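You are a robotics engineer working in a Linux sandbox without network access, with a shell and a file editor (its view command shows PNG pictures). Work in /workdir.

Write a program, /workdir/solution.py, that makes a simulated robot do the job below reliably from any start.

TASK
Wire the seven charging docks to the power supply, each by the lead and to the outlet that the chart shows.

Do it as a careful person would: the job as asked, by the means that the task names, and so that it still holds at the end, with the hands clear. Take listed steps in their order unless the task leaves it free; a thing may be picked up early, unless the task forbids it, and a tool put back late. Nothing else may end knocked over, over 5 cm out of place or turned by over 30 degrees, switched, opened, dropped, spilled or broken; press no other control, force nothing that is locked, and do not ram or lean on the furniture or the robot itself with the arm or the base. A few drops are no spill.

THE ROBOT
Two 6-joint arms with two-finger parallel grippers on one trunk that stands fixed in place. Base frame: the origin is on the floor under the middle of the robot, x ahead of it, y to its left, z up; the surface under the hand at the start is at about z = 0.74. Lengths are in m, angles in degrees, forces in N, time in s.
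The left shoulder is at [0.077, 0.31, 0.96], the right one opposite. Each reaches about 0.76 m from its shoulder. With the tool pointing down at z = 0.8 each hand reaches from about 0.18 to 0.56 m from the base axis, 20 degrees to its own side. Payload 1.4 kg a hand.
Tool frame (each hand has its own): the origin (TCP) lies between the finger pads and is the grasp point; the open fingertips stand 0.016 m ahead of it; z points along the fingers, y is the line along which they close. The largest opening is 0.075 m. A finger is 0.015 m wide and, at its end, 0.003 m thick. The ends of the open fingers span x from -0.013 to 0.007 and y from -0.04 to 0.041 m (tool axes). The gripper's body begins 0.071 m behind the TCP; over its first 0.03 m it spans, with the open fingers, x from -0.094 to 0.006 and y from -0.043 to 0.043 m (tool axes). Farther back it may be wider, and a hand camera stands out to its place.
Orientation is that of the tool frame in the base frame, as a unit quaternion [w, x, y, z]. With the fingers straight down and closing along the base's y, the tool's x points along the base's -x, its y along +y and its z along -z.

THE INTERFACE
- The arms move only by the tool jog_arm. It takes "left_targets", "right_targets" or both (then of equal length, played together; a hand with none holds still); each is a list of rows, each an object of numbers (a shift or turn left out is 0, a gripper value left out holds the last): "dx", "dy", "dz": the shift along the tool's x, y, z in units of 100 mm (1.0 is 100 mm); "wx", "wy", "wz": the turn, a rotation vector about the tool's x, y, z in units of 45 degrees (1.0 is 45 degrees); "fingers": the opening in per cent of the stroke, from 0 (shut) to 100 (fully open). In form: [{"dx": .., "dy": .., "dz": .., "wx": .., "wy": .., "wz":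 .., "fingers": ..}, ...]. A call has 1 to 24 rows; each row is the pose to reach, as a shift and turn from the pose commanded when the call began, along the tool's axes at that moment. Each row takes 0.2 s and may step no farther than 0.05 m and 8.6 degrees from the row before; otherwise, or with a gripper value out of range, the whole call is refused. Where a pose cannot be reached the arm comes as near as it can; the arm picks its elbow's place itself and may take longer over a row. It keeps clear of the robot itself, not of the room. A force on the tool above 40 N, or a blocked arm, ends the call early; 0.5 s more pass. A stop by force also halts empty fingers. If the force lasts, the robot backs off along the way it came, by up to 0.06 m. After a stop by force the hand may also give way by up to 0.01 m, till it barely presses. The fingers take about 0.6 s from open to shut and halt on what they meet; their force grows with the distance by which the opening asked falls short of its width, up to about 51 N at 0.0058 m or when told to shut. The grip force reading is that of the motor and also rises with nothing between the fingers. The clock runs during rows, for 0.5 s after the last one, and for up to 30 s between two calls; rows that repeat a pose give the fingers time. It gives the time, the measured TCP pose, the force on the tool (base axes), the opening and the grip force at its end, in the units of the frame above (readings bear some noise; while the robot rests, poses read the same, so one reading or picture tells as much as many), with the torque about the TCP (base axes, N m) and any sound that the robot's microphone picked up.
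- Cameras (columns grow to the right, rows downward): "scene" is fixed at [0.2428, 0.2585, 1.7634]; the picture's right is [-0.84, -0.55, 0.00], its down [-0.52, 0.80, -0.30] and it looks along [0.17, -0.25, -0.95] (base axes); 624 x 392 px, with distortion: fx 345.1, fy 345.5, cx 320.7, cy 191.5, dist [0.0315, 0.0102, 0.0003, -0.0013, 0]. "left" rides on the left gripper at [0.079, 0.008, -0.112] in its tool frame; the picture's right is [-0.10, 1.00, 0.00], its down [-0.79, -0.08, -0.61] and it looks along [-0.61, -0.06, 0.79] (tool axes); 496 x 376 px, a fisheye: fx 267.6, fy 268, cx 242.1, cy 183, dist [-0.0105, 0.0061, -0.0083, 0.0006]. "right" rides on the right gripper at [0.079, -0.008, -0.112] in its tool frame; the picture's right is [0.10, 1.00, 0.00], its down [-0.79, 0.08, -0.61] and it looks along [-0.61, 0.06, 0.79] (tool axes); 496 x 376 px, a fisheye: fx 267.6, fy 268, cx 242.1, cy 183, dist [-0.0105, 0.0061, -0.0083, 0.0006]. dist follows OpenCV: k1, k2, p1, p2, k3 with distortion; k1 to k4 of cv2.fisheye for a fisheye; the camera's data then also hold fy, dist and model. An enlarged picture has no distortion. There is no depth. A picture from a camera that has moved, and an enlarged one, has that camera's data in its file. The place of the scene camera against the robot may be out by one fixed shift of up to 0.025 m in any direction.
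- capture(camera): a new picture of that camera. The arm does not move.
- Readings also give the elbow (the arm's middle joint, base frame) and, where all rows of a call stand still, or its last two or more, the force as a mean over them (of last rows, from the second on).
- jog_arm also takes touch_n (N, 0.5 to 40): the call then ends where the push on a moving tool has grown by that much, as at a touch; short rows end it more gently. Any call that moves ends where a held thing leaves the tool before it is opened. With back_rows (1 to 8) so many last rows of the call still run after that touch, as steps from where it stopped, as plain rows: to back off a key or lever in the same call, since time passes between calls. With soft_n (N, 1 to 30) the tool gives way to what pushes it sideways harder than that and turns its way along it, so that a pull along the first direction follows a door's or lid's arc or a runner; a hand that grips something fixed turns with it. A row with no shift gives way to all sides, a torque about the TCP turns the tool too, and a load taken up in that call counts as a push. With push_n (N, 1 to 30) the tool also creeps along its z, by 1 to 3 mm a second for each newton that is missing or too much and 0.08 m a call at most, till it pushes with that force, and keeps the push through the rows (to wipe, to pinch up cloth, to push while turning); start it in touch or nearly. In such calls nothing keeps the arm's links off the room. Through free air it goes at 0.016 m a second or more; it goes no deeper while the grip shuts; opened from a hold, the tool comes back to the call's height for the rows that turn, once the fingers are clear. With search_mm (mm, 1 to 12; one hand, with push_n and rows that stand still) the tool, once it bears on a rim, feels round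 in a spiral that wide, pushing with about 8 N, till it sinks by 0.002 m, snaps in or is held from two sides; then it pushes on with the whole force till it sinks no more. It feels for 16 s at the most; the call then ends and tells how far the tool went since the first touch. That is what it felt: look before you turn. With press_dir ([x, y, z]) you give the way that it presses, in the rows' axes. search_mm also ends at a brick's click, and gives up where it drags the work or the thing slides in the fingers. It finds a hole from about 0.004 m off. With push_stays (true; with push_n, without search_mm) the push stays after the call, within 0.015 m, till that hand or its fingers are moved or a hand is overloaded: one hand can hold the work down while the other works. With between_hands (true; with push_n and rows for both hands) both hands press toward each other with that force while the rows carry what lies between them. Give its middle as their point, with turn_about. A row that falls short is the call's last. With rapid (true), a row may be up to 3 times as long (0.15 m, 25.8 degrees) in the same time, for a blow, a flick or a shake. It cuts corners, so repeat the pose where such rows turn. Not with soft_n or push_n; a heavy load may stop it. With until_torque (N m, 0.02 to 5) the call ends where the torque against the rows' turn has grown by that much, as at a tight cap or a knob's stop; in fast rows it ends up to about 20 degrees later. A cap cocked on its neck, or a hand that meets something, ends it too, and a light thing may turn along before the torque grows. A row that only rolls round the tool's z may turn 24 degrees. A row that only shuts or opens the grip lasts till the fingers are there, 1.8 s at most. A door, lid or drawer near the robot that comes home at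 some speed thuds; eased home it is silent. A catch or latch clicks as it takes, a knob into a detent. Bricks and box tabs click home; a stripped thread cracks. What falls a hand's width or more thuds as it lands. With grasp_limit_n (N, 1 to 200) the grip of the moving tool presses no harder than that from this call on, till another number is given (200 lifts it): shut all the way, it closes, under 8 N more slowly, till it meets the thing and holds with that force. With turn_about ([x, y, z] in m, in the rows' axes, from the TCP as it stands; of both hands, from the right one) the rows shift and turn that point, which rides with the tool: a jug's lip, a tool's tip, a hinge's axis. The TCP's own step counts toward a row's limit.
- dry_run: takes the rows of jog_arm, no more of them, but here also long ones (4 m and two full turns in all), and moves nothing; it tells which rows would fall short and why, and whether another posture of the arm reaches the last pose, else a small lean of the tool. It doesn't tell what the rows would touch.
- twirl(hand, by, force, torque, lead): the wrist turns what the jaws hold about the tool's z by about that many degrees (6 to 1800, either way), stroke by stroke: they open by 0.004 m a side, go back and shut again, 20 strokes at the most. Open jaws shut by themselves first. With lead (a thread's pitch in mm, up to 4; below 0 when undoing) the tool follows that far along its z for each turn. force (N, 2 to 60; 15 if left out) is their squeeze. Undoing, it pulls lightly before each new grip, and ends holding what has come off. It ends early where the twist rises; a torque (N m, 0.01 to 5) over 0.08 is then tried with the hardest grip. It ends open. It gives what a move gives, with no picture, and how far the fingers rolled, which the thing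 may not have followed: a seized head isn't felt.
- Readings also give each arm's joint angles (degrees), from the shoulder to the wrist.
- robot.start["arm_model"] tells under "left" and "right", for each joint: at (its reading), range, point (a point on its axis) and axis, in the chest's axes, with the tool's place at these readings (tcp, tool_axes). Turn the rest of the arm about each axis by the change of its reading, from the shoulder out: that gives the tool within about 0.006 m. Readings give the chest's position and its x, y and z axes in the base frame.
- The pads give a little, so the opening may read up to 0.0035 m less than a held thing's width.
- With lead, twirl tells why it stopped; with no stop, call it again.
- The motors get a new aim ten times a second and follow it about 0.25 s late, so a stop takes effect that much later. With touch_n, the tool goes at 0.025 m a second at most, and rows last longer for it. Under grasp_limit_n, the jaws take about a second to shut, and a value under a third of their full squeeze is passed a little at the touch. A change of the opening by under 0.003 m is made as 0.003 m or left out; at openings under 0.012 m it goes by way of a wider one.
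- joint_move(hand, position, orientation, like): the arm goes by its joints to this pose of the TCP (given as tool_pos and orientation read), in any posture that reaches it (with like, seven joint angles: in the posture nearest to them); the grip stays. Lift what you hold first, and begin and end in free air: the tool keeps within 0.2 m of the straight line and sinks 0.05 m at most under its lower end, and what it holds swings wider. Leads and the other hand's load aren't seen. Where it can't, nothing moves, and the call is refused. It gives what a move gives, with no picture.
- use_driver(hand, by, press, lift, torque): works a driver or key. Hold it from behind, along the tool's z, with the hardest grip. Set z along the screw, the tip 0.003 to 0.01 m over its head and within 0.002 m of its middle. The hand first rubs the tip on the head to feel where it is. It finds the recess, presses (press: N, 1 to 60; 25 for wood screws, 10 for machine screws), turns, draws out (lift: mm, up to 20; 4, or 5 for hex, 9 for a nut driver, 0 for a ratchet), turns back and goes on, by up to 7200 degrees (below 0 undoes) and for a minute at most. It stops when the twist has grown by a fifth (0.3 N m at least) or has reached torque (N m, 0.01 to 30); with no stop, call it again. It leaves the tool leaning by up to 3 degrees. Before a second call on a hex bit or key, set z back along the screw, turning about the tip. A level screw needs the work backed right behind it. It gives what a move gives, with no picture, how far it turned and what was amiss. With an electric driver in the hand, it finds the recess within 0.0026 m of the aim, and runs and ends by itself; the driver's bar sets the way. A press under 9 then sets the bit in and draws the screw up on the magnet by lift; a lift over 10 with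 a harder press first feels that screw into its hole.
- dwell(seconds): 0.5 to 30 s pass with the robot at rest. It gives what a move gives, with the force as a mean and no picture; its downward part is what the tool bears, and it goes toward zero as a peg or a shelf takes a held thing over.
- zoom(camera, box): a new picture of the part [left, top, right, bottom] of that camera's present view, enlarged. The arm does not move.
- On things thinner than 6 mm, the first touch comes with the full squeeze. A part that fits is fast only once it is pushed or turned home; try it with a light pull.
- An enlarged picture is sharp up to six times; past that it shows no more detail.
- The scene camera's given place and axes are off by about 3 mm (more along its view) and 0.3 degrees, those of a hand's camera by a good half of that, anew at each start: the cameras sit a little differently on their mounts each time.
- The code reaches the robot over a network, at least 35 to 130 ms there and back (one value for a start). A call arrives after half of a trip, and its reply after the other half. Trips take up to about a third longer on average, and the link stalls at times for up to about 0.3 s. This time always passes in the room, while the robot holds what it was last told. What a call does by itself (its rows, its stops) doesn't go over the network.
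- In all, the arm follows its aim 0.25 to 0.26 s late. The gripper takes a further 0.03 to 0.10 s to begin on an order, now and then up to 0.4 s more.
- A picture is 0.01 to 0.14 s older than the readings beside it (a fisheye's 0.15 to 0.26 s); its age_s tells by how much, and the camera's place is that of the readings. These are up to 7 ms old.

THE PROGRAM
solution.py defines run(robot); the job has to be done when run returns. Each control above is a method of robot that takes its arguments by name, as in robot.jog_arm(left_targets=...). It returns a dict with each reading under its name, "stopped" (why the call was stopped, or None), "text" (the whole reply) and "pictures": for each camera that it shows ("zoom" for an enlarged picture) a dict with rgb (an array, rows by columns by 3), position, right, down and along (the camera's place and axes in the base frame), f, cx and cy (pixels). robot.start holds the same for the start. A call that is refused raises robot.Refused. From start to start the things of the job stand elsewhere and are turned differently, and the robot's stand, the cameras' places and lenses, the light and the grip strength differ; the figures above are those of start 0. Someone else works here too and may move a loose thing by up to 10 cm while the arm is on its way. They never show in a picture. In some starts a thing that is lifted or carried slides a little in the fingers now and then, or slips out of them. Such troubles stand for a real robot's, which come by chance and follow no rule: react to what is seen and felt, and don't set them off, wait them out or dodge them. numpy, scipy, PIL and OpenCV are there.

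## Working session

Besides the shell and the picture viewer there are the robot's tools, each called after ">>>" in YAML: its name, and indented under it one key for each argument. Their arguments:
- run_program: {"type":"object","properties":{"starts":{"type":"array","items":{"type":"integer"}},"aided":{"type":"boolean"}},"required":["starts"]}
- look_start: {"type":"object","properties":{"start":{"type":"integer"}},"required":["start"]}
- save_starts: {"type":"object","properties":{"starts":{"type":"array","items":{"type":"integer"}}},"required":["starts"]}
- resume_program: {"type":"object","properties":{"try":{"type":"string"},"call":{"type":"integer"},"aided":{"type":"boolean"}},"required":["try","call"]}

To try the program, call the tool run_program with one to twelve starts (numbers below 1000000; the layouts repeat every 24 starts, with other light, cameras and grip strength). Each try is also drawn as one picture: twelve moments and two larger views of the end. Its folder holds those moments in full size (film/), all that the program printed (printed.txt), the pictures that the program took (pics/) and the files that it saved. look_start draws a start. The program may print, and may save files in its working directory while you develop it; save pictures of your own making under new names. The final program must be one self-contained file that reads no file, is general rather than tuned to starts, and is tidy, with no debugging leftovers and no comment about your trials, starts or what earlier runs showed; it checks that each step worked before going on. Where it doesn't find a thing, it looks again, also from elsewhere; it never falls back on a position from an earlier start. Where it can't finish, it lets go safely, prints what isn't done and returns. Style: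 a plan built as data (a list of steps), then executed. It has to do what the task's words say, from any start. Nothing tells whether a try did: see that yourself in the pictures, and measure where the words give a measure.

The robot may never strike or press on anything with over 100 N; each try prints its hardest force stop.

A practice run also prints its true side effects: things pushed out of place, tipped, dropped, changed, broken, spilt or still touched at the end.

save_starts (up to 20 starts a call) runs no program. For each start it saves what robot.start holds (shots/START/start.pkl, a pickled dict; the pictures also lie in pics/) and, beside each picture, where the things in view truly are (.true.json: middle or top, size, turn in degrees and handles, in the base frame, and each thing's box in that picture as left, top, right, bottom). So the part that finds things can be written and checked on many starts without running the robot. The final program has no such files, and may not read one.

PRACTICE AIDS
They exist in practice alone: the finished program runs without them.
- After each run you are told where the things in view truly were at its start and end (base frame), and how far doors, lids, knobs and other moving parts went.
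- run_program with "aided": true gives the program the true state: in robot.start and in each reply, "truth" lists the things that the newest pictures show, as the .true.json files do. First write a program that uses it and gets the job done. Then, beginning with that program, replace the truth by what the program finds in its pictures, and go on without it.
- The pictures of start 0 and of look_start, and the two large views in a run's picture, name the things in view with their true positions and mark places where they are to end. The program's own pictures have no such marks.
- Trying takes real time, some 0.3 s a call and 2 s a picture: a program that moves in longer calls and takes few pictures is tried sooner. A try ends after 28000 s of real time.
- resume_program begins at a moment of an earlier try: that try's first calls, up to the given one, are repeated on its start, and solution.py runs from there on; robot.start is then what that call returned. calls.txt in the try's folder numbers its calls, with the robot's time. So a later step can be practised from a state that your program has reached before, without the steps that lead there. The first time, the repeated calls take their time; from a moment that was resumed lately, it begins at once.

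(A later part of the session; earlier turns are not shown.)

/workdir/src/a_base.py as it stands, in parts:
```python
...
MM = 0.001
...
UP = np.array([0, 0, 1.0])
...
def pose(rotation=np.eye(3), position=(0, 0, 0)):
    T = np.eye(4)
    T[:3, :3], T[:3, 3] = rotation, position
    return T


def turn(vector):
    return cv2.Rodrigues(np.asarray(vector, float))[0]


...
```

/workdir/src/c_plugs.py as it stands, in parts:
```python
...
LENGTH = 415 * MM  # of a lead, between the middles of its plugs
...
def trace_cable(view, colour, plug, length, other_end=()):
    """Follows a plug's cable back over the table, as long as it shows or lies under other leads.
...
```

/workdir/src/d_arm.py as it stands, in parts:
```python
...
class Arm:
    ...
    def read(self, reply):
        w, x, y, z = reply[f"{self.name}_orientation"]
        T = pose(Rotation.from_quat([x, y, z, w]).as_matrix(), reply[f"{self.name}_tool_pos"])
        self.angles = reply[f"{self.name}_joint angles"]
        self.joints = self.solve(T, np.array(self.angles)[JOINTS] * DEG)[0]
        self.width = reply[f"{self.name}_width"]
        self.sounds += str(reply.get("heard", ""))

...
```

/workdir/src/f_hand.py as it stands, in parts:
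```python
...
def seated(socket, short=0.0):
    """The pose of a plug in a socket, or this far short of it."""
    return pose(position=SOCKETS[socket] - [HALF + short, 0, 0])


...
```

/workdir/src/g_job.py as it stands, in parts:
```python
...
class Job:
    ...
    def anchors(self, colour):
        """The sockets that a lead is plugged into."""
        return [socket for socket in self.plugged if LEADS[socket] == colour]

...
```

View /workdir/v/a.png

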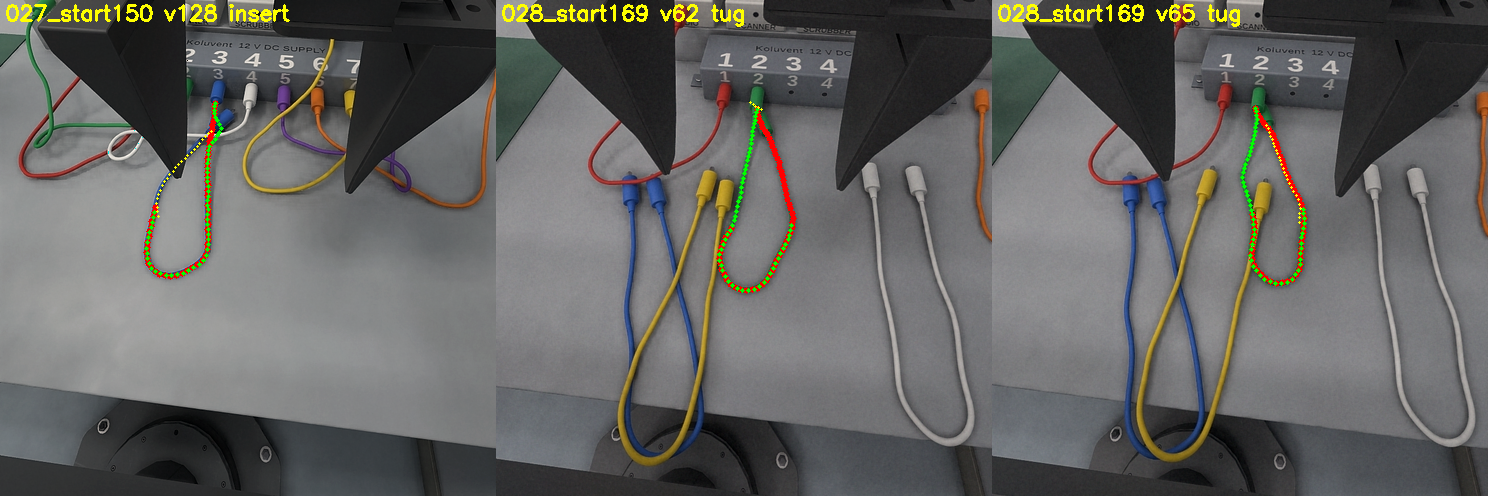

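```bash
cd /workdir; ls; grep -n "def choose" -A75 src/g_job.py
```

```text
__pycache__
dev
pics
runs
shots
solution.py
src
src_old14
src_old16
src_old17
src_old18
src_old20
src_old21
src_old22
src_old23
src_old25
src_old26
src_old27
start0
v
153:    def choose(self, view, colour, plugs, toward, socket, sure=True):
154-        """The cheapest grip that an arm can make.
155-
156-        Plugs that are not surely seen are only tugged. So, by preference, is a plug whose cable
157-        runs under a wired lead: lifting it would thread one through the other.
158-        """
159-        def price(grip):
160-            tool = tool_for(grip.place, grip.hold)
161-            gaps = np.array([distance(tool, tool_for(old.place, old.hold)) for old in self.tried])
162-            handy = self.nearest_arm(toward[1] if grip.purpose == "insert" else grip.plug[1, 3])
163-            return (grip.cost + 0.5 * np.linalg.norm(grip.plug[:3, 3] - toward) + 0.02 * (grip.arm is not handy)
164-                    + np.sum(0.03 * np.exp(-(gaps / (3 * MM)) ** 2) + 0.13 * np.exp(-(gaps / (14 * MM)) ** 2)))
165-
166-        grips, covers = [], self.wired() - {colour}
167-        fixed = [step for anchor in self.anchors(colour)
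168-                 for step in trace_cable(self.overview, colour, seated(anchor), 280 * MM)]
169-        bight = [(LENGTH - back, frame @ pose(turn(UP * np.pi))) for back, frame in fixed[42:-1]]
170-        for plug in plugs:
171-            depth = last_crossing(view, colour, plug, covers, 125 * MM)
172-            caught = depth > HALF + STRIDE and (self.loose_ends(colour) == 2 or depth < 50 * MM)
173-            drag = 2 * abs(plug[1, 3] - toward[1]) + 0.35 * caught
174-            say("crossing", round(depth * 1000))
175-            tail = trace_cable(view, colour, plug, 125 * MM, fixed[:42])[5:-1]
176-            ways = [*self.cable_grips(view, colour, plug, tail),
177-                    *self.cable_grips(self.overview, colour, plug, bight),
178-                    *(self.body_grips(view, colour, plug, socket) if sure else ())]
179-            grips += [way._replace(cost=way.cost + drag * (way.back < depth)) for way in ways]
180-        for grip in sorted(grips, key=price):
181-            if self.can_grasp(grip.arm, grip.place, grip.hold):
182-                if grip.purpose != "insert" or can_insert(grip.arm, socket, grip.hold):
183-                    return grip
184-        raise Trouble(f"no hand can get at the {colour} plug")
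185-
186-    def free_spot(self, colour, grip, wish, socket, facing=0.0):
187-        """A bare place near wish for a gripped plug, from where it can be taken to its socket."""
188-        own, others = lead_masks(self.overview, colour)
189-        taken = np.maximum(0.3 * own, others)
190-        room = np.stack(np.broadcast_arrays(np.arange(-24, 27, 3)[:, None], np.arange(-18, 19, 2), 0), axis=-1) * MM
191-        plugs = np.array([other[:3, 3] for others in self.lying.values() for other in others] + [grip.plug[:3, 3]])
192-        options = []
193-        headings = np.array([0, -30, 30, -60, 60, -90, 90]) * DEG
194-        for x, y, heading in itertools.product(range(-155, -45, 15), range(-320, 321, 10), headings):
195-            spot = plug_pose(x * MM, y * MM, TABLE + RADIUS, heading)
196-            slack = all(distance(tool_for(spot, grip.hold), seated(anchor)) + grip.back < LENGTH - 75 * MM
197-                        for anchor in self.anchors(colour))
198-            if slack and np.linalg.norm(plugs - spot[:3, 3], axis=1).min() > 30 * MM:
199-                pixels = self.overview.project(apply(spot, room))
200-                crowd = sample(taken, pixels).mean() + 0.1 * (1 - self.overview.inside(pixels).mean())
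201-                cost = np.linalg.norm(spot[:2, 3] - wish) + 0.5 * crowd + 0.08 * abs(heading - facing)
202-                options.append((cost, spot))
203-        takers = [(arm, holding(tilt * DEG)) for arm in self.ready for tilt in (30, 36)
204-                  if socket is None or can_insert(arm, socket, holding(tilt * DEG))]
205-        fallback = None
206-        for _, spot in sorted(options, key=lambda option: option[0])[:1500]:
207-            if self.can_grasp(grip.arm, spot, grip.hold):
208-                if any(self.can_grasp(arm, shifted(spot, [0, -arm.side * 20 * MM, 0]), hold) for arm, hold in takers):
209-                    return spot
210-                fallback = spot if fallback is None else fallback
211-        if fallback is None:
212-            raise Trouble("there is no place to lay the plug down")
213-        return fallback
214-
215-    def note_move(self, colour, plug, spot=None):
216-        """Notes that a plug is gone from its place, and where it lies now."""
217-        self.lying[colour] = [other for other in self.lying[colour] if distance(other, plug) > 20 * MM]
218-        self.lying[colour] += [] if spot is None else [spot]
219-
220-    def take(self, colour, plugs, toward, landing, socket=None):
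221-        """Picks up one of these plugs, or only tugs it free. Returns the grip; None after a tug.
222-
223-        A lead that lies under a wired one, or out at the side, is drawn out to landing. So are the
224-        last two leads, which have been pushed about and may be twisted.
225-        """
226-        rough = min(plugs, key=lambda plug: np.linalg.norm(plug[:3, 3] - toward)
227-                    + 0.06 * sum(distance(old.plug, plug) < 20 * MM for old in self.tried))
228-        seen, view = self.inspect(self.nearest_arm((rough[1, 3] + toward[1]) / 2), colour, rough)
```

```bash
cd /workdir; grep -n "def trace_cable" -A60 src/c_plugs.py; cat dev/build.sh; cat dev/clean.py
```

```text
213:def trace_cable(view, colour, plug, length, other_end=()):
214-    """Follows a plug's cable back over the table, as long as it shows or lies under other leads.
215-
216-    Returns, for every STRIDE, the length from the plug's middle and a frame with x toward the plug.
217-    Such a trace of the lead's other end may be given; that stretch then counts as another lead.
218-    """
219-    own, others = lead_masks(view, colour)
220-    stretch = np.zeros_like(own)
221-    for _, frame in other_end:
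222-        radius = STRIDE * view.focal / distance(frame, view.camera)
223-        cv2.circle(stretch, view.project(frame[:3, 3]).astype(int).tolist(), int(radius) + 1, 1, cv2.FILLED)
224-    own, others = own * (1 - stretch), np.maximum(others, own * stretch)
225-    bends = np.array([0, -7, 7, -16, 16, -28, 28]) * DEG
226-    start = apply(plug, [-HALF - STRIDE, 0, 0])
227-    paths, scores, gaps = np.array([[np.r_[start, heading_of(plug)]]]), np.zeros(1), np.zeros(1)
228-    for level in np.maximum(start[2] - 1 * MM * np.arange(length / STRIDE), TABLE + CABLE):
229-        headings = (paths[:, -1, 3, None] + bends).ravel()
230-        axes = np.c_[np.cos(headings), np.sin(headings), 0 * headings]
231-        points = np.repeat(paths[:, -1, :3], len(bends), axis=0) - STRIDE * axes
232-        points[:, 2] = level
233-        pixels = view.project(points[:, None] + np.cross(UP, axes)[:, None] * np.linspace(-2, 2, 5)[:, None] * MM)
234-        seen, hidden = (sample(mask, pixels).mean(axis=1) * view.inside(pixels[:, 2]) for mask in (own, others))
235-        gaps = (np.repeat(gaps, len(bends)) + np.where(hidden > 0.4, 1, 3)) * (seen < 0.4)
236-        scores = (scores[:, None] - 1.5 * bends ** 2).ravel() + seen + 0.5 * hidden
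237-        order = np.array([k for k in np.argsort(-scores) if gaps[k] < 9], int)
238-        if len(order) == 0:
239-            break
240-        steps = np.c_[points, headings]
241-        cells = np.round(steps[order] / [MM, MM, 1, 10 * DEG])
242-        keep = order[np.sort(np.unique(cells, axis=0, return_index=True)[1])[:60]]
243-        paths = np.concatenate([paths[keep // len(bends)], steps[keep, None]], axis=1)
244-        scores, gaps = scores[keep], gaps[keep]
245-    steps = np.c_[paths[0, :, :3], ndimage.uniform_filter1d(paths[0, :, 3], 4)]
246-    return [(HALF + (k + 1) * STRIDE, plug_pose(*step)) for k, step in enumerate(steps)]
247-
248-
249-def last_crossing(view, colour, plug, covers, length):
250-    """How far behind a plug's middle a lead of the colours in covers still lies across it; else 0."""
251-    frames = [(back, plug @ pose(position=[-back, 0, 0])) for back in STRIDE * np.arange(1, 4)]
252-    frames += trace_cable(view, colour, plug, length)
253-    return max((back for mask in (lead_masks(view, cover)[0] for cover in covers)
254-                for back, frame in frames if share_of(view, mask, frame, [-2, 0, 2], [0]) > 0.5), default=0.0)
255-
256-
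#!/bin/bash
cd /workdir
cat src/[a-z]_*.py dev/tail_rec.py > solution.py
echo "MODE='${1:-A}'" >> solution.py
python3 -m py_compile solution.py
import glob,re,sys
out=sys.argv[1] if len(sys.argv)>1 else '/workdir/solution.py'
text="\n\n\n".join(open(f).read().strip('\n') for f in sorted(glob.glob('/workdir/src/[a-z]_*.py')))+"\n"
text=re.sub(r"(?m)^ *say\(.*\n","",text)
open(out,'w').write(text); compile(text,out,'exec')
for k,l in enumerate(text.split('\n')):
    if len(l)>120 or 'say(' in l or 'show(' in l: print(k+1,len(l),l)
print(len(text.split('\n')),'lines')
```

```bash
cd /workdir; cp -r src src_old28; python3 - <<'E'
p='src/g_job.py'
s=open(p).read()
old='''        fixed = [step for anchor in self.anchors(colour)
                 for step in trace_cable(self.overview, colour, seated(anchor), 280 * MM)]
        bight = [(LENGTH - back, frame @ pose(turn(UP * np.pi))) for back, frame in fixed[42:-1]]
        for plug in plugs:
'''
new='''        for plug in plugs:
'''
assert old in s
s=s.replace(old,new)
old='''            tail = trace_cable(view, colour, plug, 125 * MM, fixed[:42])[5:-1]
'''
new='''            root = trace_cable(view, colour, plug, 15 * MM)
            fixed = [step for anchor in self.anchors(colour)
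                     for step in trace_cable(self.overview, colour, seated(anchor), 280 * MM, root)]
            bight = [(LENGTH - back, frame @ pose(turn(UP * np.pi))) for back, frame in fixed[42:-1]]
            tail = trace_cable(view, colour, plug, 125 * MM, fixed[:42])[5:-1]
'''
assert old in s
s=s.replace(old,new)
open(p,'w').write(s)
E
cat src/a_base.py
```

```text
"""Wire seven charging docks to the power supply as the chart shows.

All geometry is in the station frame: its origin is the mouth of outlet 4, x points into the
sockets, y to the left and z up. The hand cameras place themselves in that frame by the sockets
and the print round them, so the errors of the arm's own readings drop out.
"""
import collections
import contextlib
import itertools

import cv2
import numpy as np
from scipy import ndimage
from scipy.optimize import least_squares
from scipy.spatial.transform import Rotation

MM = 0.001
DEG = np.pi / 180
UP = np.array([0, 0, 1.0])

# The docks from left to right, and the chart: outlet, lead, dock.
DOCKS = ("torch", "radio", "scanner", "scrubber", "mister", "battery", "pager")
CHART = ((1, "red", "radio"), (2, "green", "torch"), (3, "blue", "scrubber"),
         (4, "white", "scanner"), (5, "purple", "battery"), (6, "orange", "pager"),
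         (7, "yellow", "mister"))

# Sizes of the station.
TABLE = -25 * MM
DOCK_FACE, DOCK_LEVEL = 75 * MM, 55 * MM
SOCKETS = {f"outlet {k + 1}": np.array([0, (3 - k) * 40 * MM, 0]) for k in range(7)}
SOCKETS.update({f"{name} dock": np.array([DOCK_FACE, (3 - k) * 90 * MM, DOCK_LEVEL])
                for k, name in enumerate(DOCKS)})
HOLES = np.array(list(SOCKETS.values()))
BENCH = (-415 * MM, 410 * MM, 100 * MM)  # the wall on the right; the side and top of the things on the left


def on_station(spots, margin=0.0):
    """Whether spots of the table lie under or behind the supply or the docks' riser."""
    x, y = spots[..., 0] + margin, np.abs(spots[..., 1]) - margin
    return ((x > 0) & (y < 150 * MM)) | (x > 70 * MM)


class Trouble(Exception):
    """A step did not work out; the text says why."""


# ---------------------------------------------------------------------------------- geometry

def pose(rotation=np.eye(3), position=(0, 0, 0)):
    T = np.eye(4)
    T[:3, :3], T[:3, 3] = rotation, position
    return T


def turn(vector):
    return cv2.Rodrigues(np.asarray(vector, float))[0]


def turn_vector(rotation):
    return Rotation.from_matrix(rotation).as_rotvec()


def squared_up(matrix):
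    u, _, v = np.linalg.svd(matrix)
    return u @ v


def unit(vector):
    return vector / np.linalg.norm(vector, axis=-1, keepdims=True)


def apply(T, points):
    return np.asarray(points) @ T[:3, :3].T + T[:3, 3]


def nudged(T, step):
    """T shifted by step[:3] and turned about its own origin by step[3:], in outer axes."""
    return pose(turn(step[3:]) @ T[:3, :3], T[:3, 3] + step[:3])


def shifted(T, shift):
    return pose(T[:3, :3], T[:3, 3] + shift)


def difference(A, B):
    """The step that nudges B to A."""
    return np.r_[A[:3, 3] - B[:3, 3], turn_vector(A[:3, :3] @ B[:3, :3].T)]


def stages(A, B, stride):
    """Poses on the straight way from A to B, at most a stride apart; the last one is B."""
    gap = difference(B, A)
    count = int(np.linalg.norm(gap[:3]) / stride) + 1
    return [nudged(A, gap * (k + 1) / count) for k in range(count)]


def distance(A, B):
    return np.linalg.norm(A[:3, 3] - B[:3, 3])


def tool_pose(position, tilt, heading=0.0):
    """The tool with its fingers leaning by tilt from straight down toward the heading."""
    return pose(turn([0, 0, heading]) @ turn([0, -tilt, 0]) @ np.diag([-1.0, 1.0, -1.0]), position)


def camera_pose(picture):
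    axes = np.array([picture["right"], picture["down"], picture["along"]], float).T
    return pose(squared_up(axes), picture["position"])


class View:
    """An enlarged picture, evened out by a gain for each colour, and the pose of its camera."""

    def __init__(self, picture, camera, gain):
        evened = (picture["rgb"] * gain).astype(np.float32)
        glare = 1.15 * evened.max(axis=2, keepdims=True)  # stands in for values that are off the scale
        self.rgb = np.where(picture["rgb"] >= 254, glare, evened)
        self.grey = np.log(evened.mean(axis=2) + 4)
        self.focal = float(picture["f"])
        self.centre = np.array([picture["cx"], picture["cy"]], float)
        self.camera = camera

    def local(self, points):
        return (np.asarray(points) - self.camera[:3, 3]) @ self.camera[:3, :3]

    def project(self, points):
        local = self.local(points)
        return local[..., :2] / np.maximum(local[..., 2:], 1e-3) * self.focal + self.centre

    def rays(self, pixels):
        flat = (np.asarray(pixels) - self.centre) / self.focal
        return np.concatenate([flat, np.ones_like(flat[..., :1])], axis=-1) @ self.camera[:3, :3].T

    def on_plane(self, pixels, axis, level):
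        rays, eye = self.rays(pixels), self.camera[:3, 3]
        return eye + rays * (level - eye[axis]) / rays[..., axis:axis + 1]

    def inside(self, pixels, margin=0):
        size = np.array(self.grey.shape[::-1]) - 1
        return np.all((pixels >= margin) & (pixels <= size - margin), axis=-1)


def sample(image, pixels):
    """The image's values at pixels of any shape [..., 2]."""
    grid = np.asarray(pixels, np.float32)
    flat = grid.reshape(-1, grid.shape[-2], 2)
    values = cv2.remap(image, flat, None, cv2.INTER_LINEAR, borderMode=cv2.BORDER_REPLICATE)
    return values.reshape(grid.shape[:-1] + image.shape[2:])


def peak_offset(before, at, after):
    """Where a parabola through three values round a peak has its top."""
    return np.clip(0.5 * (before - after) / np.minimum(before - 2 * at + after, -1e-9), -1, 1)
```

```bash
cd /workdir; cat src/g_job.py
```

```text
# ------------------------------------------------------------------------------------ the job

ENDS = {colour: (f"outlet {outlet}", f"{dock} dock") for outlet, colour, dock in CHART}
LEADS = {socket: colour for colour, sockets in ENDS.items() for socket in sockets}
MATES = {socket: mate for sockets in ENDS.values() for socket, mate in (sockets, sockets[::-1])}

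# A way to take a plug: to "insert" it at once, to "move" it first, or to "tug" it by its cable.
# The fingers close on the place, which is back along the lead from the plug; the hold is that
# place in the tool frame.
Grip = collections.namedtuple("Grip", "cost purpose plug arm place hold back", defaults=[0.0])

# A step of the plan: the name of one of Job's methods, its arguments, and how often it may be tried.
Step = collections.namedtuple("Step", "action arguments attempts")


class Job:
    """Knows where the plugs lie and which are in, and carries out the plan's steps."""

    def __init__(self, robot):
        self.arms = {name: Arm(robot, name) for name in ("left", "right")}
        self.arms["left"].partner, self.arms["right"].partner = self.arms["right"], self.arms["left"]
        self.ready = []  # the arms that know where the station is
        self.lying = {colour: [] for colour in COLOURS}  # loose plugs, the last seen at the end
        self.plugged = set()
        self.home = set()  # the sockets whose plugs the last check saw fully in
        self.tried = []  # the grips made since the last plug went in
        self.misses = collections.Counter()  # for each lead, the tries to fetch a plug that failed in a row
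        self.attempted = set()  # the sockets that a plug has been brought to
        self.overview = None
        self.openings = itertools.cycle((OPENING, 34 * MM))  # so that a finger gets past a hanging cable
        self.stagger = itertools.cycle((0, 35 * MM, -35 * MM))  # so that no search repeats the last one

    def use(self, arm):
        """Gets the other arm out of this one's way."""
        park(arm.partner)
        return arm

    def nearest_arm(self, y):
        if not self.ready:
            raise Trouble("neither hand has found the station")
        return min(self.ready, key=lambda arm: abs(apply(arm.base, [0, arm.side * 0.31, 0])[1] - y))

    def wired(self):
        """The colours of the leads that are plugged in at one end or both."""
        return {LEADS[socket] for socket in self.plugged}

    def anchors(self, colour):
        """The sockets that a lead is plugged into."""
        return [socket for socket in self.plugged if LEADS[socket] == colour]

    def loose_ends(self, colour):
        return 2 - len(self.anchors(colour))

    # Finding plugs.

    def loose_plugs(self, view, colour, area):
        """The plugs of a lead that a picture shows lying in an area, not those in sockets."""
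        eye = view.camera[:3, 3]
        homes = [seated(socket, short)[:3, 3] for socket in self.anchors(colour) for short in (0, 14 * MM)]
        found = [(merit, plug) for merit, plug in find_plugs(view, colour, area)
                 if all(np.linalg.norm(np.cross(home - eye, unit(plug[:3, 3] - eye))) > 11 * MM for home in homes)]
        return [plug for rank, (merit, plug) in enumerate(found[:self.loose_ends(colour)])
                if rank == 0 or merit > 1.35]

    def survey(self, y, colours, arm, x=-215 * MM, tilt=0.0):
        """Looks down on the table round y and notes the loose plugs of these colours there."""
        spots = [(hand, tool_pose([x, y * share, 160 * MM], tilt))
                 for share in (1, 0.8, 0.6) for hand in (arm, self.nearest_arm(y))]
        arm, spot = next(((hand, spot) for hand, spot in spots if hand.reaches(spot)), (None, None))
        if arm is None:
            return []
        self.use(arm).move(spot, pace=45 * MM, opening=STROKE)
        area = (x - 85 * MM, 65 * MM, max(y - 170 * MM, -385 * MM), min(y + 170 * MM, 425 * MM))
        self.overview = arm.look([(depth, side, TABLE) for depth in area[:2] for side in area[2:]])
        seen = []
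        for colour in colours:
            found = self.loose_plugs(self.overview, colour, area)
            others = [plug for plug in self.lying[colour] if all(distance(plug, new) > 25 * MM for new in found)]
            self.lying[colour] = (others + found)[-2:]
            seen += found
        say("survey", arm.name, round(y * 1000), *[c + show(p) for c in colours for p in self.lying[c] if any(p is q for q in seen)])
        return seen

    def find(self, colour, toward):
        """Looks for the loose plugs of a lead: where they were last, then all over the table."""
        known = [plug[1, 3] for plug in self.lying[colour]] or [toward]
        hint = np.mean([y for y in known if abs(y - known[-1]) < 120 * MM])
        arm = self.nearest_arm(toward)
        sweep = np.arange(-300, 301, 100) * MM + next(self.stagger)
        for y in dict.fromkeys([hint, toward, *sorted(sweep, key=lambda y: abs(y - hint))]):
            seen = (self.survey(y, [colour], arm) or self.survey(y, [colour], arm, -140 * MM, 12 * DEG)
                    or self.inspect(arm, colour, plug_pose(-60 * MM, y, TABLE + RADIUS, 0))[0])
            if seen:
                return seen
        raise Trouble(f"no loose {colour} plug is in sight")

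    def inspect(self, arm, colour, plug):
        """Looks down on a plug and its cable from close by. Returns the plugs there and the picture."""
        heading = (heading_of(plug) + np.pi / 2) % np.pi - np.pi / 2
        spots = ((hand, tool_pose(plug[:3, 3] + turn([0, 0, heading * share]) @ [-back * MM, 0, 125 * MM],
                                  tilt * DEG, heading * share))
                 for share in (1, 0.5, 0) for hand in (arm, self.nearest_arm(plug[1, 3]))
                 for back, tilt in ((40, 0), (25, 10), (0, 0), (60, 20), (100, 20)))
        arm, spot = next(((hand, spot) for hand, spot in spots
                          if clearance(spot, self.plugged) > 10 * MM and hand.reaches(spot)), (None, None))
        view = self.overview
        if arm is not None:
            self.use(arm).move(spot, pace=40 * MM, opening=STROKE)
            tail = plug[:3, 3] + turn([0, 0, heading]) @ [-120 * MM, 0, 0]
            view = arm.look(np.vstack([box_round(plug[:3, 3], [45 * MM, 65 * MM, 0]), tail]))
        x, y = plug[:2, 3]
        return self.loose_plugs(view, colour, (x - 50 * MM, x + 50 * MM, y - 60 * MM, y + 60 * MM)), view

    # Choosing how to take a plug and where to put it.

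    def can_grasp(self, arm, place, hold):
        tools = [shifted(tool_for(place, hold), UP * rise * MM) for rise in (0, 75, 20, 40)]
        return all(clearance(tool, self.plugged) > 1 * MM for tool in tools) and all(map(arm.reaches, tools[:2]))

    def body_grips(self, view, colour, plug, socket):
        """Ways to take a plug by its body, dearer the more other things lie on it or beside it."""
        own, others = lead_masks(view, colour)
        leads = np.maximum(own, others)
        straight = {(arm, tilt): 0.04 * (not can_insert(arm, socket, holding(tilt * DEG), 58 * DEG))
                    for arm in self.ready for tilt in (30, 36, 22) if socket}
        for behind, reverse in itertools.product((3, 1, 6, -3, -7), (False, True)):
            xs = (np.arange(-9, 12) - behind) * (1 - 2 * reverse)
            near, wide = (max(share_of(view, leads, plug, xs, side * np.arange(10, far)) for side in (-1, 1))
                          for far in (15, 23))
            crowding = (1.3 * share_of(view, others, plug, xs, range(-6, 7), 3) + 0.5 * max(0, wide - 0.45)
                        + 0.4 * share_of(view, others, plug, range(-14, 20), range(-6, 7), 3))
            for arm, tilt, shallow in itertools.product(self.ready, (30, 36, 22, 43, 12, 3), (False, True)):
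                hold = holding(tilt * DEG, behind * MM, 3.5 * MM * shallow, reverse)
                cost = (crowding + (0.04 + 0.15 * near if shallow else 0.35 * near) + 0.002 * abs(behind - 3)
                        + 0.002 * abs(tilt - 30) + 0.3 * reverse)
                yield Grip(cost + 0.2, "move", plug, arm, plug, hold)
                if (arm, tilt) in straight and behind > 0 and not reverse:
                    yield Grip(cost + straight[arm, tilt], "insert", plug, arm, plug, hold)

    def cable_grips(self, view, colour, plug, stretch):
        """Ways to take a traced stretch of a plug's cable where it lies bare on the table."""
        own, others = lead_masks(view, colour)
        leads, beside = np.maximum(own, others), np.r_[-12:-4, 5:13]
        tugs = sum(grip.purpose == "tug" for grip in self.tried)
        for back, frame in stretch:
            place = shifted(frame, UP * (TABLE + CABLE - frame[2, 3]))
            cost = (0.27 + 0.08 * tugs + 0.6 * (1 - share_of(view, own, frame, range(-9, 10), [0]))
                    + share_of(view, leads, frame, range(-10, 17), beside) + 0.7 * back - 0.035)
            for arm, tilt, reverse in itertools.product(self.ready, (3, 20), (False, True)):
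                hold = holding(tilt * DEG, 0, 0, reverse)
                yield Grip(cost + 0.002 * tilt + 0.2 * reverse, "tug", plug, arm, place, hold, back)

    def choose(self, view, colour, plugs, toward, socket, sure=True):
        """The cheapest grip that an arm can make.

        Plugs that are not surely seen are only tugged. So, by preference, is a plug whose cable
        runs under a wired lead: lifting it would thread one through the other.
        """
        def price(grip):
            tool = tool_for(grip.place, grip.hold)
            gaps = np.array([distance(tool, tool_for(old.place, old.hold)) for old in self.tried])
            handy = self.nearest_arm(toward[1] if grip.purpose == "insert" else grip.plug[1, 3])
            return (grip.cost + 0.5 * np.linalg.norm(grip.plug[:3, 3] - toward) + 0.02 * (grip.arm is not handy)
                    + np.sum(0.03 * np.exp(-(gaps / (3 * MM)) ** 2) + 0.13 * np.exp(-(gaps / (14 * MM)) ** 2)))

        grips, covers = [], self.wired() - {colour}
        for plug in plugs:
            depth = last_crossing(view, colour, plug, covers, 125 * MM)
            caught = depth > HALF + STRIDE and (self.loose_ends(colour) == 2 or depth < 50 * MM)
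            drag = 2 * abs(plug[1, 3] - toward[1]) + 0.35 * caught
            say("crossing", round(depth * 1000))
            root = trace_cable(view, colour, plug, 15 * MM)
            fixed = [step for anchor in self.anchors(colour)
                     for step in trace_cable(self.overview, colour, seated(anchor), 280 * MM, root)]
            bight = [(LENGTH - back, frame @ pose(turn(UP * np.pi))) for back, frame in fixed[42:-1]]
            tail = trace_cable(view, colour, plug, 125 * MM, fixed[:42])[5:-1]
            ways = [*self.cable_grips(view, colour, plug, tail),
                    *self.cable_grips(self.overview, colour, plug, bight),
                    *(self.body_grips(view, colour, plug, socket) if sure else ())]
            grips += [way._replace(cost=way.cost + drag * (way.back < depth)) for way in ways]
        for grip in sorted(grips, key=price):
            if self.can_grasp(grip.arm, grip.place, grip.hold):
                if grip.purpose != "insert" or can_insert(grip.arm, socket, grip.hold):
                    return grip
        raise Trouble(f"no hand can get at the {colour} plug")

    def free_spot(self, colour, grip, wish, socket, facing=0.0):
        """A bare place near wish for a gripped plug, from where it can be taken to its socket."""
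        own, others = lead_masks(self.overview, colour)
        taken = np.maximum(0.3 * own, others)
        room = np.stack(np.broadcast_arrays(np.arange(-24, 27, 3)[:, None], np.arange(-18, 19, 2), 0), axis=-1) * MM
        plugs = np.array([other[:3, 3] for others in self.lying.values() for other in others] + [grip.plug[:3, 3]])
        options = []
        headings = np.array([0, -30, 30, -60, 60, -90, 90]) * DEG
        for x, y, heading in itertools.product(range(-155, -45, 15), range(-320, 321, 10), headings):
            spot = plug_pose(x * MM, y * MM, TABLE + RADIUS, heading)
            slack = all(distance(tool_for(spot, grip.hold), seated(anchor)) + grip.back < LENGTH - 75 * MM
                        for anchor in self.anchors(colour))
            if slack and np.linalg.norm(plugs - spot[:3, 3], axis=1).min() > 30 * MM:
                pixels = self.overview.project(apply(spot, room))
                crowd = sample(taken, pixels).mean() + 0.1 * (1 - self.overview.inside(pixels).mean())
                cost = np.linalg.norm(spot[:2, 3] - wish) + 0.5 * crowd + 0.08 * abs(heading - facing)
                options.append((cost, spot))
        takers = [(arm, holding(tilt * DEG)) for arm in self.ready for tilt in (30, 36)
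                  if socket is None or can_insert(arm, socket, holding(tilt * DEG))]
        fallback = None
        for _, spot in sorted(options, key=lambda option: option[0])[:1500]:
            if self.can_grasp(grip.arm, spot, grip.hold):
                if any(self.can_grasp(arm, shifted(spot, [0, -arm.side * 20 * MM, 0]), hold) for arm, hold in takers):
                    return spot
                fallback = spot if fallback is None else fallback
        if fallback is None:
            raise Trouble("there is no place to lay the plug down")
        return fallback

    def note_move(self, colour, plug, spot=None):
        """Notes that a plug is gone from its place, and where it lies now."""
        self.lying[colour] = [other for other in self.lying[colour] if distance(other, plug) > 20 * MM]
        self.lying[colour] += [] if spot is None else [spot]

    def take(self, colour, plugs, toward, landing, socket=None):
        """Picks up one of these plugs, or only tugs it free. Returns the grip; None after a tug.

        A lead that lies under a wired one, or out at the side, is drawn out to landing. So are the
        last two leads, which have been pushed about and may be twisted.
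        """
        rough = min(plugs, key=lambda plug: np.linalg.norm(plug[:3, 3] - toward)
                    + 0.06 * sum(distance(old.plug, plug) < 20 * MM for old in self.tried))
        seen, view = self.inspect(self.nearest_arm((rough[1, 3] + toward[1]) / 2), colour, rough)
        grip = self.choose(view, colour, seen or [rough], toward, socket, bool(seen))
        say("choice", grip.purpose, grip.arm.name, "%.2f" % grip.cost, show(grip.plug), len(seen), "place", show(grip.place), "hold", show(tool_pose([0, 0, 0], TILT) @ grip.hold))
        self.tried.append(grip)
        arm, plug = self.use(grip.arm), grip.plug
        if grip.purpose == "tug":
            ahead = min(grip.back, 70 * MM)
            hold = grip.hold @ pose(position=[ahead, 0, RADIUS - CABLE])
            x, y, _ = apply(grip.place, [ahead - 70 * MM, 0, 0])
            wish = [min(x, CLEAR - 15 * MM), y]
            spot = self.free_spot(colour, grip._replace(hold=hold), wish, socket, heading_of(grip.place))
            say("tug", colour, show(spot))
            grasp_cable(arm, colour, grip.place, grip.hold)
            self.note_move(colour, plug, spot)
            tug(arm, colour, hold, spot)
            return None
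        astray = self.loose_ends(colour) == 2 and (
            max(abs(other[1, 3]) for other in plugs) > ASIDE
            or last_crossing(self.overview, colour, plug, self.wired(), 190 * MM) > HALF + STRIDE)
        hold = grasp(arm, colour, plug, grip.hold, view.camera[:3, 3] - plug[:3, 3])
        arm.move(backed_off(arm, arm.tool, 12 * MM, 20 * MM), backed_off(arm, arm.tool, 40 * MM, 36 * MM), pace=10 * MM)
        hold, view = check_hold(arm, colour, hold)
        draped = share_of(view, lead_masks(view, colour)[1], arm.tool @ hold, range(-12, 14), range(-5, 6), 6) > 0.06
        if is_firm(arm, hold) and not draped:
            hold = arm.centre_on(hold)
        fit = (grip.purpose == "insert" and not draped and is_firm(arm, hold, 1 * MM)
               and can_insert(arm, socket, hold, 36 * DEG, 4 * MM))
        say("fit", fit, "draped", draped)
        self.note_move(colour, plug)
        late = fit and self.loose_ends(colour) == 2 and len(self.wired()) >= len(COLOURS) - 2
        if (astray or late) and is_firm(arm, hold):
            self.lay_on_top(arm, colour, landing, toward[1])
        return grip._replace(hold=hold, purpose="insert" if fit else "move")

    def lay_on_top(self, arm, colour, landing, toward):
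        say("draw out", landing * 1000)
        self.lying[colour] = [plug_pose(LANDING, landing, TABLE + RADIUS, 0)]
        draw_out(arm, colour, landing, toward)

    def put(self, colour, grip, wish, socket=None):
        spot = self.free_spot(colour, grip, wish, socket)
        say("put", colour, show(spot))
        self.lying[colour].append(spot)
        lay_down(grip.arm, colour, grip.hold, spot)

    # The steps of the plan.

    def get_bearings(self, hand):
        """Learns where the station is for one hand, and where the plugs lie on its side."""
        arm = self.use(self.arms[hand])
        calibrate(arm)
        if arm not in self.ready:
            self.ready.append(arm)
        for y in (70 * MM, 230 * MM):
            self.survey(arm.side * y, COLOURS, arm)

    def move_back(self, colour):
        """Lays the plugs of a lead behind the place where the loops of other leads will lie."""
        for _ in range(4):
            known = [plug[1, 3] for plug in self.lying[colour]] or [0.0]
            plugs = [plug for plug in self.find(colour, known[-1])
                     if plug[0, 3] < BRINK or (plug[0, 3] > CLEAR + 25 * MM and abs(plug[1, 3]) < ASIDE)
                     or last_crossing(self.overview, colour, plug, self.wired(), 125 * MM) > HALF + STRIDE]
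            if not plugs:
                return
            plug = max(plugs, key=lambda plug: (plug[0, 3] < BRINK, plug[0, 3]))
            wish = np.array([CLEAR - 10 * MM, np.clip(plug[1, 3], -300 * MM, 300 * MM)])
            grip = self.take(colour, [plug], np.r_[wish, TABLE], wish[1])
            if grip:
                self.put(colour, grip, wish)

    def wire(self, colour, *sockets):
        """Connects both ends of a lead. If the second plug cannot be fetched, it starts over."""
        if self.misses[colour] >= 2 and self.loose_ends(colour) == 1:
            self.misses[colour] = 0
            self.start_over(*self.anchors(colour))
        for socket in sockets:
            self.connect(socket)

    def connect(self, socket):
        """Fetches a loose plug of the right lead and puts it into a socket."""
        colour, mouth, mate = LEADS[socket], SOCKETS[socket], MATES[socket]
        if socket in self.plugged:
            return
        say("=====", "connect", (socket,))
        if socket in self.attempted:
            self.attempted.remove(socket)
            short = self.shortfalls({socket})[socket]
            if short is not None:
                return self.reseat(socket, short)
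        self.misses[colour] += 1
        for _ in range(6):
            grip = self.take(colour, self.find(colour, mouth[1]), mouth, landing_for(socket), socket)
            if grip and grip.purpose == "insert":
                break
            if grip:
                self.put(colour, grip, (grip.arm.tool @ grip.hold)[:2, 3], socket)
        else:
            raise Trouble(f"the {colour} plug cannot be brought to {socket}")
        self.misses[colour] = 0
        low, high = sorted((grip.arm.tool[1, 3], mouth[1]))
        waiting = [plug[1, 3] for other in COLOURS if other != colour and self.loose_ends(other)
                   for plug in self.lying[other]]
        if abs(SOCKETS[mate][1] - mouth[1]) < 100 * MM and any(low < y < high for y in waiting):
            say("swing")
            swing_over(grip.arm, colour, mouth[1], (220 if mate in self.plugged else 150) * MM)
        self.plug_in(grip.arm, grip.hold, socket)

    def plug_in(self, arm, hold, socket):
        self.attempted.add(socket)
        insert(arm, LEADS[socket], socket, hold)
        if "snap" not in arm.sounds:
            let_go(arm)
            raise Trouble(f"the {LEADS[socket]} plug did not snap into {socket}")
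        self.attempted.remove(socket)
        self.plugged.add(socket)
        self.tried.clear()
        let_go(arm)

    def take_seated(self, socket, short):
        """Grips the plug that stands this far out of a socket. Returns the arm and the hold, if any."""
        options = [(arm, holding(tilt * DEG)) for tilt in (30, 36, 22) for arm in self.ready]
        arm, hold = next(((arm, hold) for arm, hold in options if can_insert(arm, socket, hold)), options[0])
        self.use(arm).move(shifted(tool_for(seated(socket), hold), [-40 * MM, 0, 110 * MM]), pace=40 * MM)
        if find_socket(hover(arm, seated(socket), hold, OPENING), SOCKETS[socket]) is None:
            return arm, grasp(arm, LEADS[socket], seated(socket, short), hold, opening=next(self.openings))
        self.plugged.discard(socket)
        withdraw(arm)
        return arm, None

    def start_over(self, socket):
        """Pulls a plug out again, draws its lead out of what it is tangled in, and puts it back."""
        colour, mouth = LEADS[socket], SOCKETS[socket]
        say("start over", socket)
        arm, hold = self.take_seated(socket, 0.0)
        if hold is None:
            return
        if not (is_firm(arm, hold) and pull_out(arm, hold, mouth)):
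            return let_go(arm)
        self.plugged.discard(socket)
        haul(arm, colour, tool_for(shifted(seated(socket, 40 * MM), UP * 25 * MM), hold))
        hold, _ = check_hold(arm, colour, hold)
        self.lay_on_top(arm, colour, landing_for(socket), mouth[1])
        self.plug_in(arm, hold, socket)

    def shortfalls(self, sockets):
        """How far the plug in each of these sockets stands out, as seen from above; None if absent."""
        readings, empty = collections.defaultdict(list), set()
        for y in np.array([200, 70, -70, -200, -270, -135, 0, 135, 270]) * MM:
            near = {socket for socket in self.plugged | sockets if abs(SOCKETS[socket][1] - y) < 135 * MM}
            if all(readings[socket] for socket in near & sockets - empty):
                continue
            arm = self.use(self.nearest_arm(y))
            spots = [tool_pose([x * MM, y, 203 * MM], tilt * DEG) for x in (-5, -35, -65) for tilt in (15, 22)]
            arm.move(next(filter(arm.reaches, spots), spots[-1]), pace=45 * MM, opening=STROKE)
            view = arm.look(box_round([20 * MM, y, 27 * MM], [60 * MM, 150 * MM, 35 * MM]))
            for socket, short in standing_out(view, near).items():
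                leads = np.maximum(*lead_masks(view, LEADS[socket]))
                if short is not None:
                    readings[socket].append(short)
                elif share_of(view, leads, seated(socket), range(-10, 6), range(-4, 5)) < 0.4:
                    empty.add(socket)
        say("shortfalls", {s: np.round(np.array(r) * 1000, 1).tolist() for s, r in sorted(readings.items())}, empty)
        return {socket: np.mean(readings[socket]) if readings[socket] else None if socket in empty else 3 * MM
                for socket in sockets}

    def reseat(self, socket, short):
        """Grips a plug that has crept out of its socket and pushes it home again."""
        arm, hold = self.take_seated(socket, short)
        if hold is None:
            return self.connect(socket)
        if is_firm(arm, hold):
            push_home(arm, hold, SOCKETS[socket])
        self.plugged.add(socket)
        let_go(arm)

    def check_all(self):
        """Looks at every socket, and mends what is not right."""
        tolerances = {socket: (0.9 if "dock" in socket else 0.6) * MM for socket in SOCKETS}
        for laps_left in range(6, -1, -1):
            shorts = self.shortfalls(SOCKETS.keys())
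            self.plugged = {socket for socket, short in shorts.items() if short is not None}
            self.home = {socket for socket in self.plugged if -2 * MM < shorts[socket] < tolerances[socket]}
            if len(self.home) == len(SOCKETS) or laps_left == 0:
                return
            unwired = [colour for colour in COLOURS if self.loose_ends(colour)]
            proud = sorted(self.plugged - self.home)
            for colour in unwired:
                self.carry_out(Step("wire", (colour, *ENDS[colour]), 3))
            for socket in proud if not unwired or laps_left == 1 else ():
                tolerances[socket] = min(1.5 * tolerances[socket], 2 * MM)
                self.carry_out(Step("reseat", (socket, shorts[socket]), 2))

    def finish(self):
        """Takes both hands clear of the work."""
        for arm in self.arms.values():
            park(arm)

    def carry_out(self, step):
        """Carries out a step, freeing the hands after each miss. Returns why it failed, or None."""
        reason = None
        for _ in range(step.attempts):
            say("=====", step[0], step[1])
            try:
                return getattr(self, step.action)(*step.arguments)
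            except (Trouble, np.linalg.LinAlgError) as trouble:
                say("TROUBLE", trouble)
                reason = str(trouble)
                for arm in self.ready:
                    free_hand(arm)
        return reason


def landing_for(socket):
    """The y at which a lead's second plug is best laid down before the first goes into this socket."""
    side = SOCKETS[MATES[socket]][1]
    return np.clip(side + np.sign(side - SOCKETS[socket][1]) * 30 * MM, -220 * MM, 220 * MM)


def standing_out(view, sockets):
    """How far the plugs in these sockets stand out, against the deepest ones; None if unseen."""
    slack = np.r_[6 * MM, 4 * MM, 0.3 * MM, 1e-6, 2 * DEG, 2 * DEG]
    fits = {socket: max((fit_plug(view, LEADS[socket], seated(socket, short), slack, 6 * MM) for short in (0, 6 * MM)),
                        key=lambda fit: fit[1]) for socket in sockets}
    seen = [socket for socket in sockets if fits[socket][1] > 0.45]
    if not seen:
        return dict.fromkeys(sockets)
    homes = np.array([seated(socket)[:3, 3] for socket in seen])
    pixels = view.project([fits[socket][0][:3, 3] for socket in seen])
    prior, shorts = view.camera, np.zeros(len(seen))
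    for _ in range(4):
        deep = shorts <= max(0.25 * MM, shorts.min())
        fit_camera(view, homes[deep], pixels[deep], prior, np.r_[[2 * MM] * 3, [0.4 * DEG] * 3], 0.6)
        shorts = np.array([home[0] - view.on_plane(pixel, 2, home[2])[0] for home, pixel in zip(homes, pixels)])
    return dict.fromkeys(sockets) | dict(zip(seen, shorts))


def make_plan():
    """The steps of the job.

    The order keeps finished loops off the leads that still wait, and fills each outlet before
    the cable of the dock above it comes to hang in the way.
    """
    order = ("red", "green", "white", "orange", "purple", "yellow", "blue")
    near = dict.fromkeys(order[:3], ("blue", "yellow")) | {"orange": ("purple",)}
    plan = [Step("get_bearings", (hand,), 5) for hand in ("left", "right")]
    for colour in order:
        plan += [Step("move_back", (other,), 2) for other in near.get(colour, ())]
        plan += [Step("wire", (colour, *ENDS[colour]), 8)]
    return plan + [Step("check_all", (), 3), Step("finish", (), 5)]


def run(robot):
    job = Job(robot)
    for step in make_plan():
        trouble = job.carry_out(step)
        if trouble:
            print(f"gave up on {step.action}({', '.join(step.arguments)}): {trouble}")
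    for socket in SOCKETS:
        if socket not in job.home:
            print(f"not done: no {LEADS[socket]} plug is seen to be fully in {socket}")
    print(f"{len(job.home)} of {len(SOCKETS)} plugs are seen to be fully in")
```

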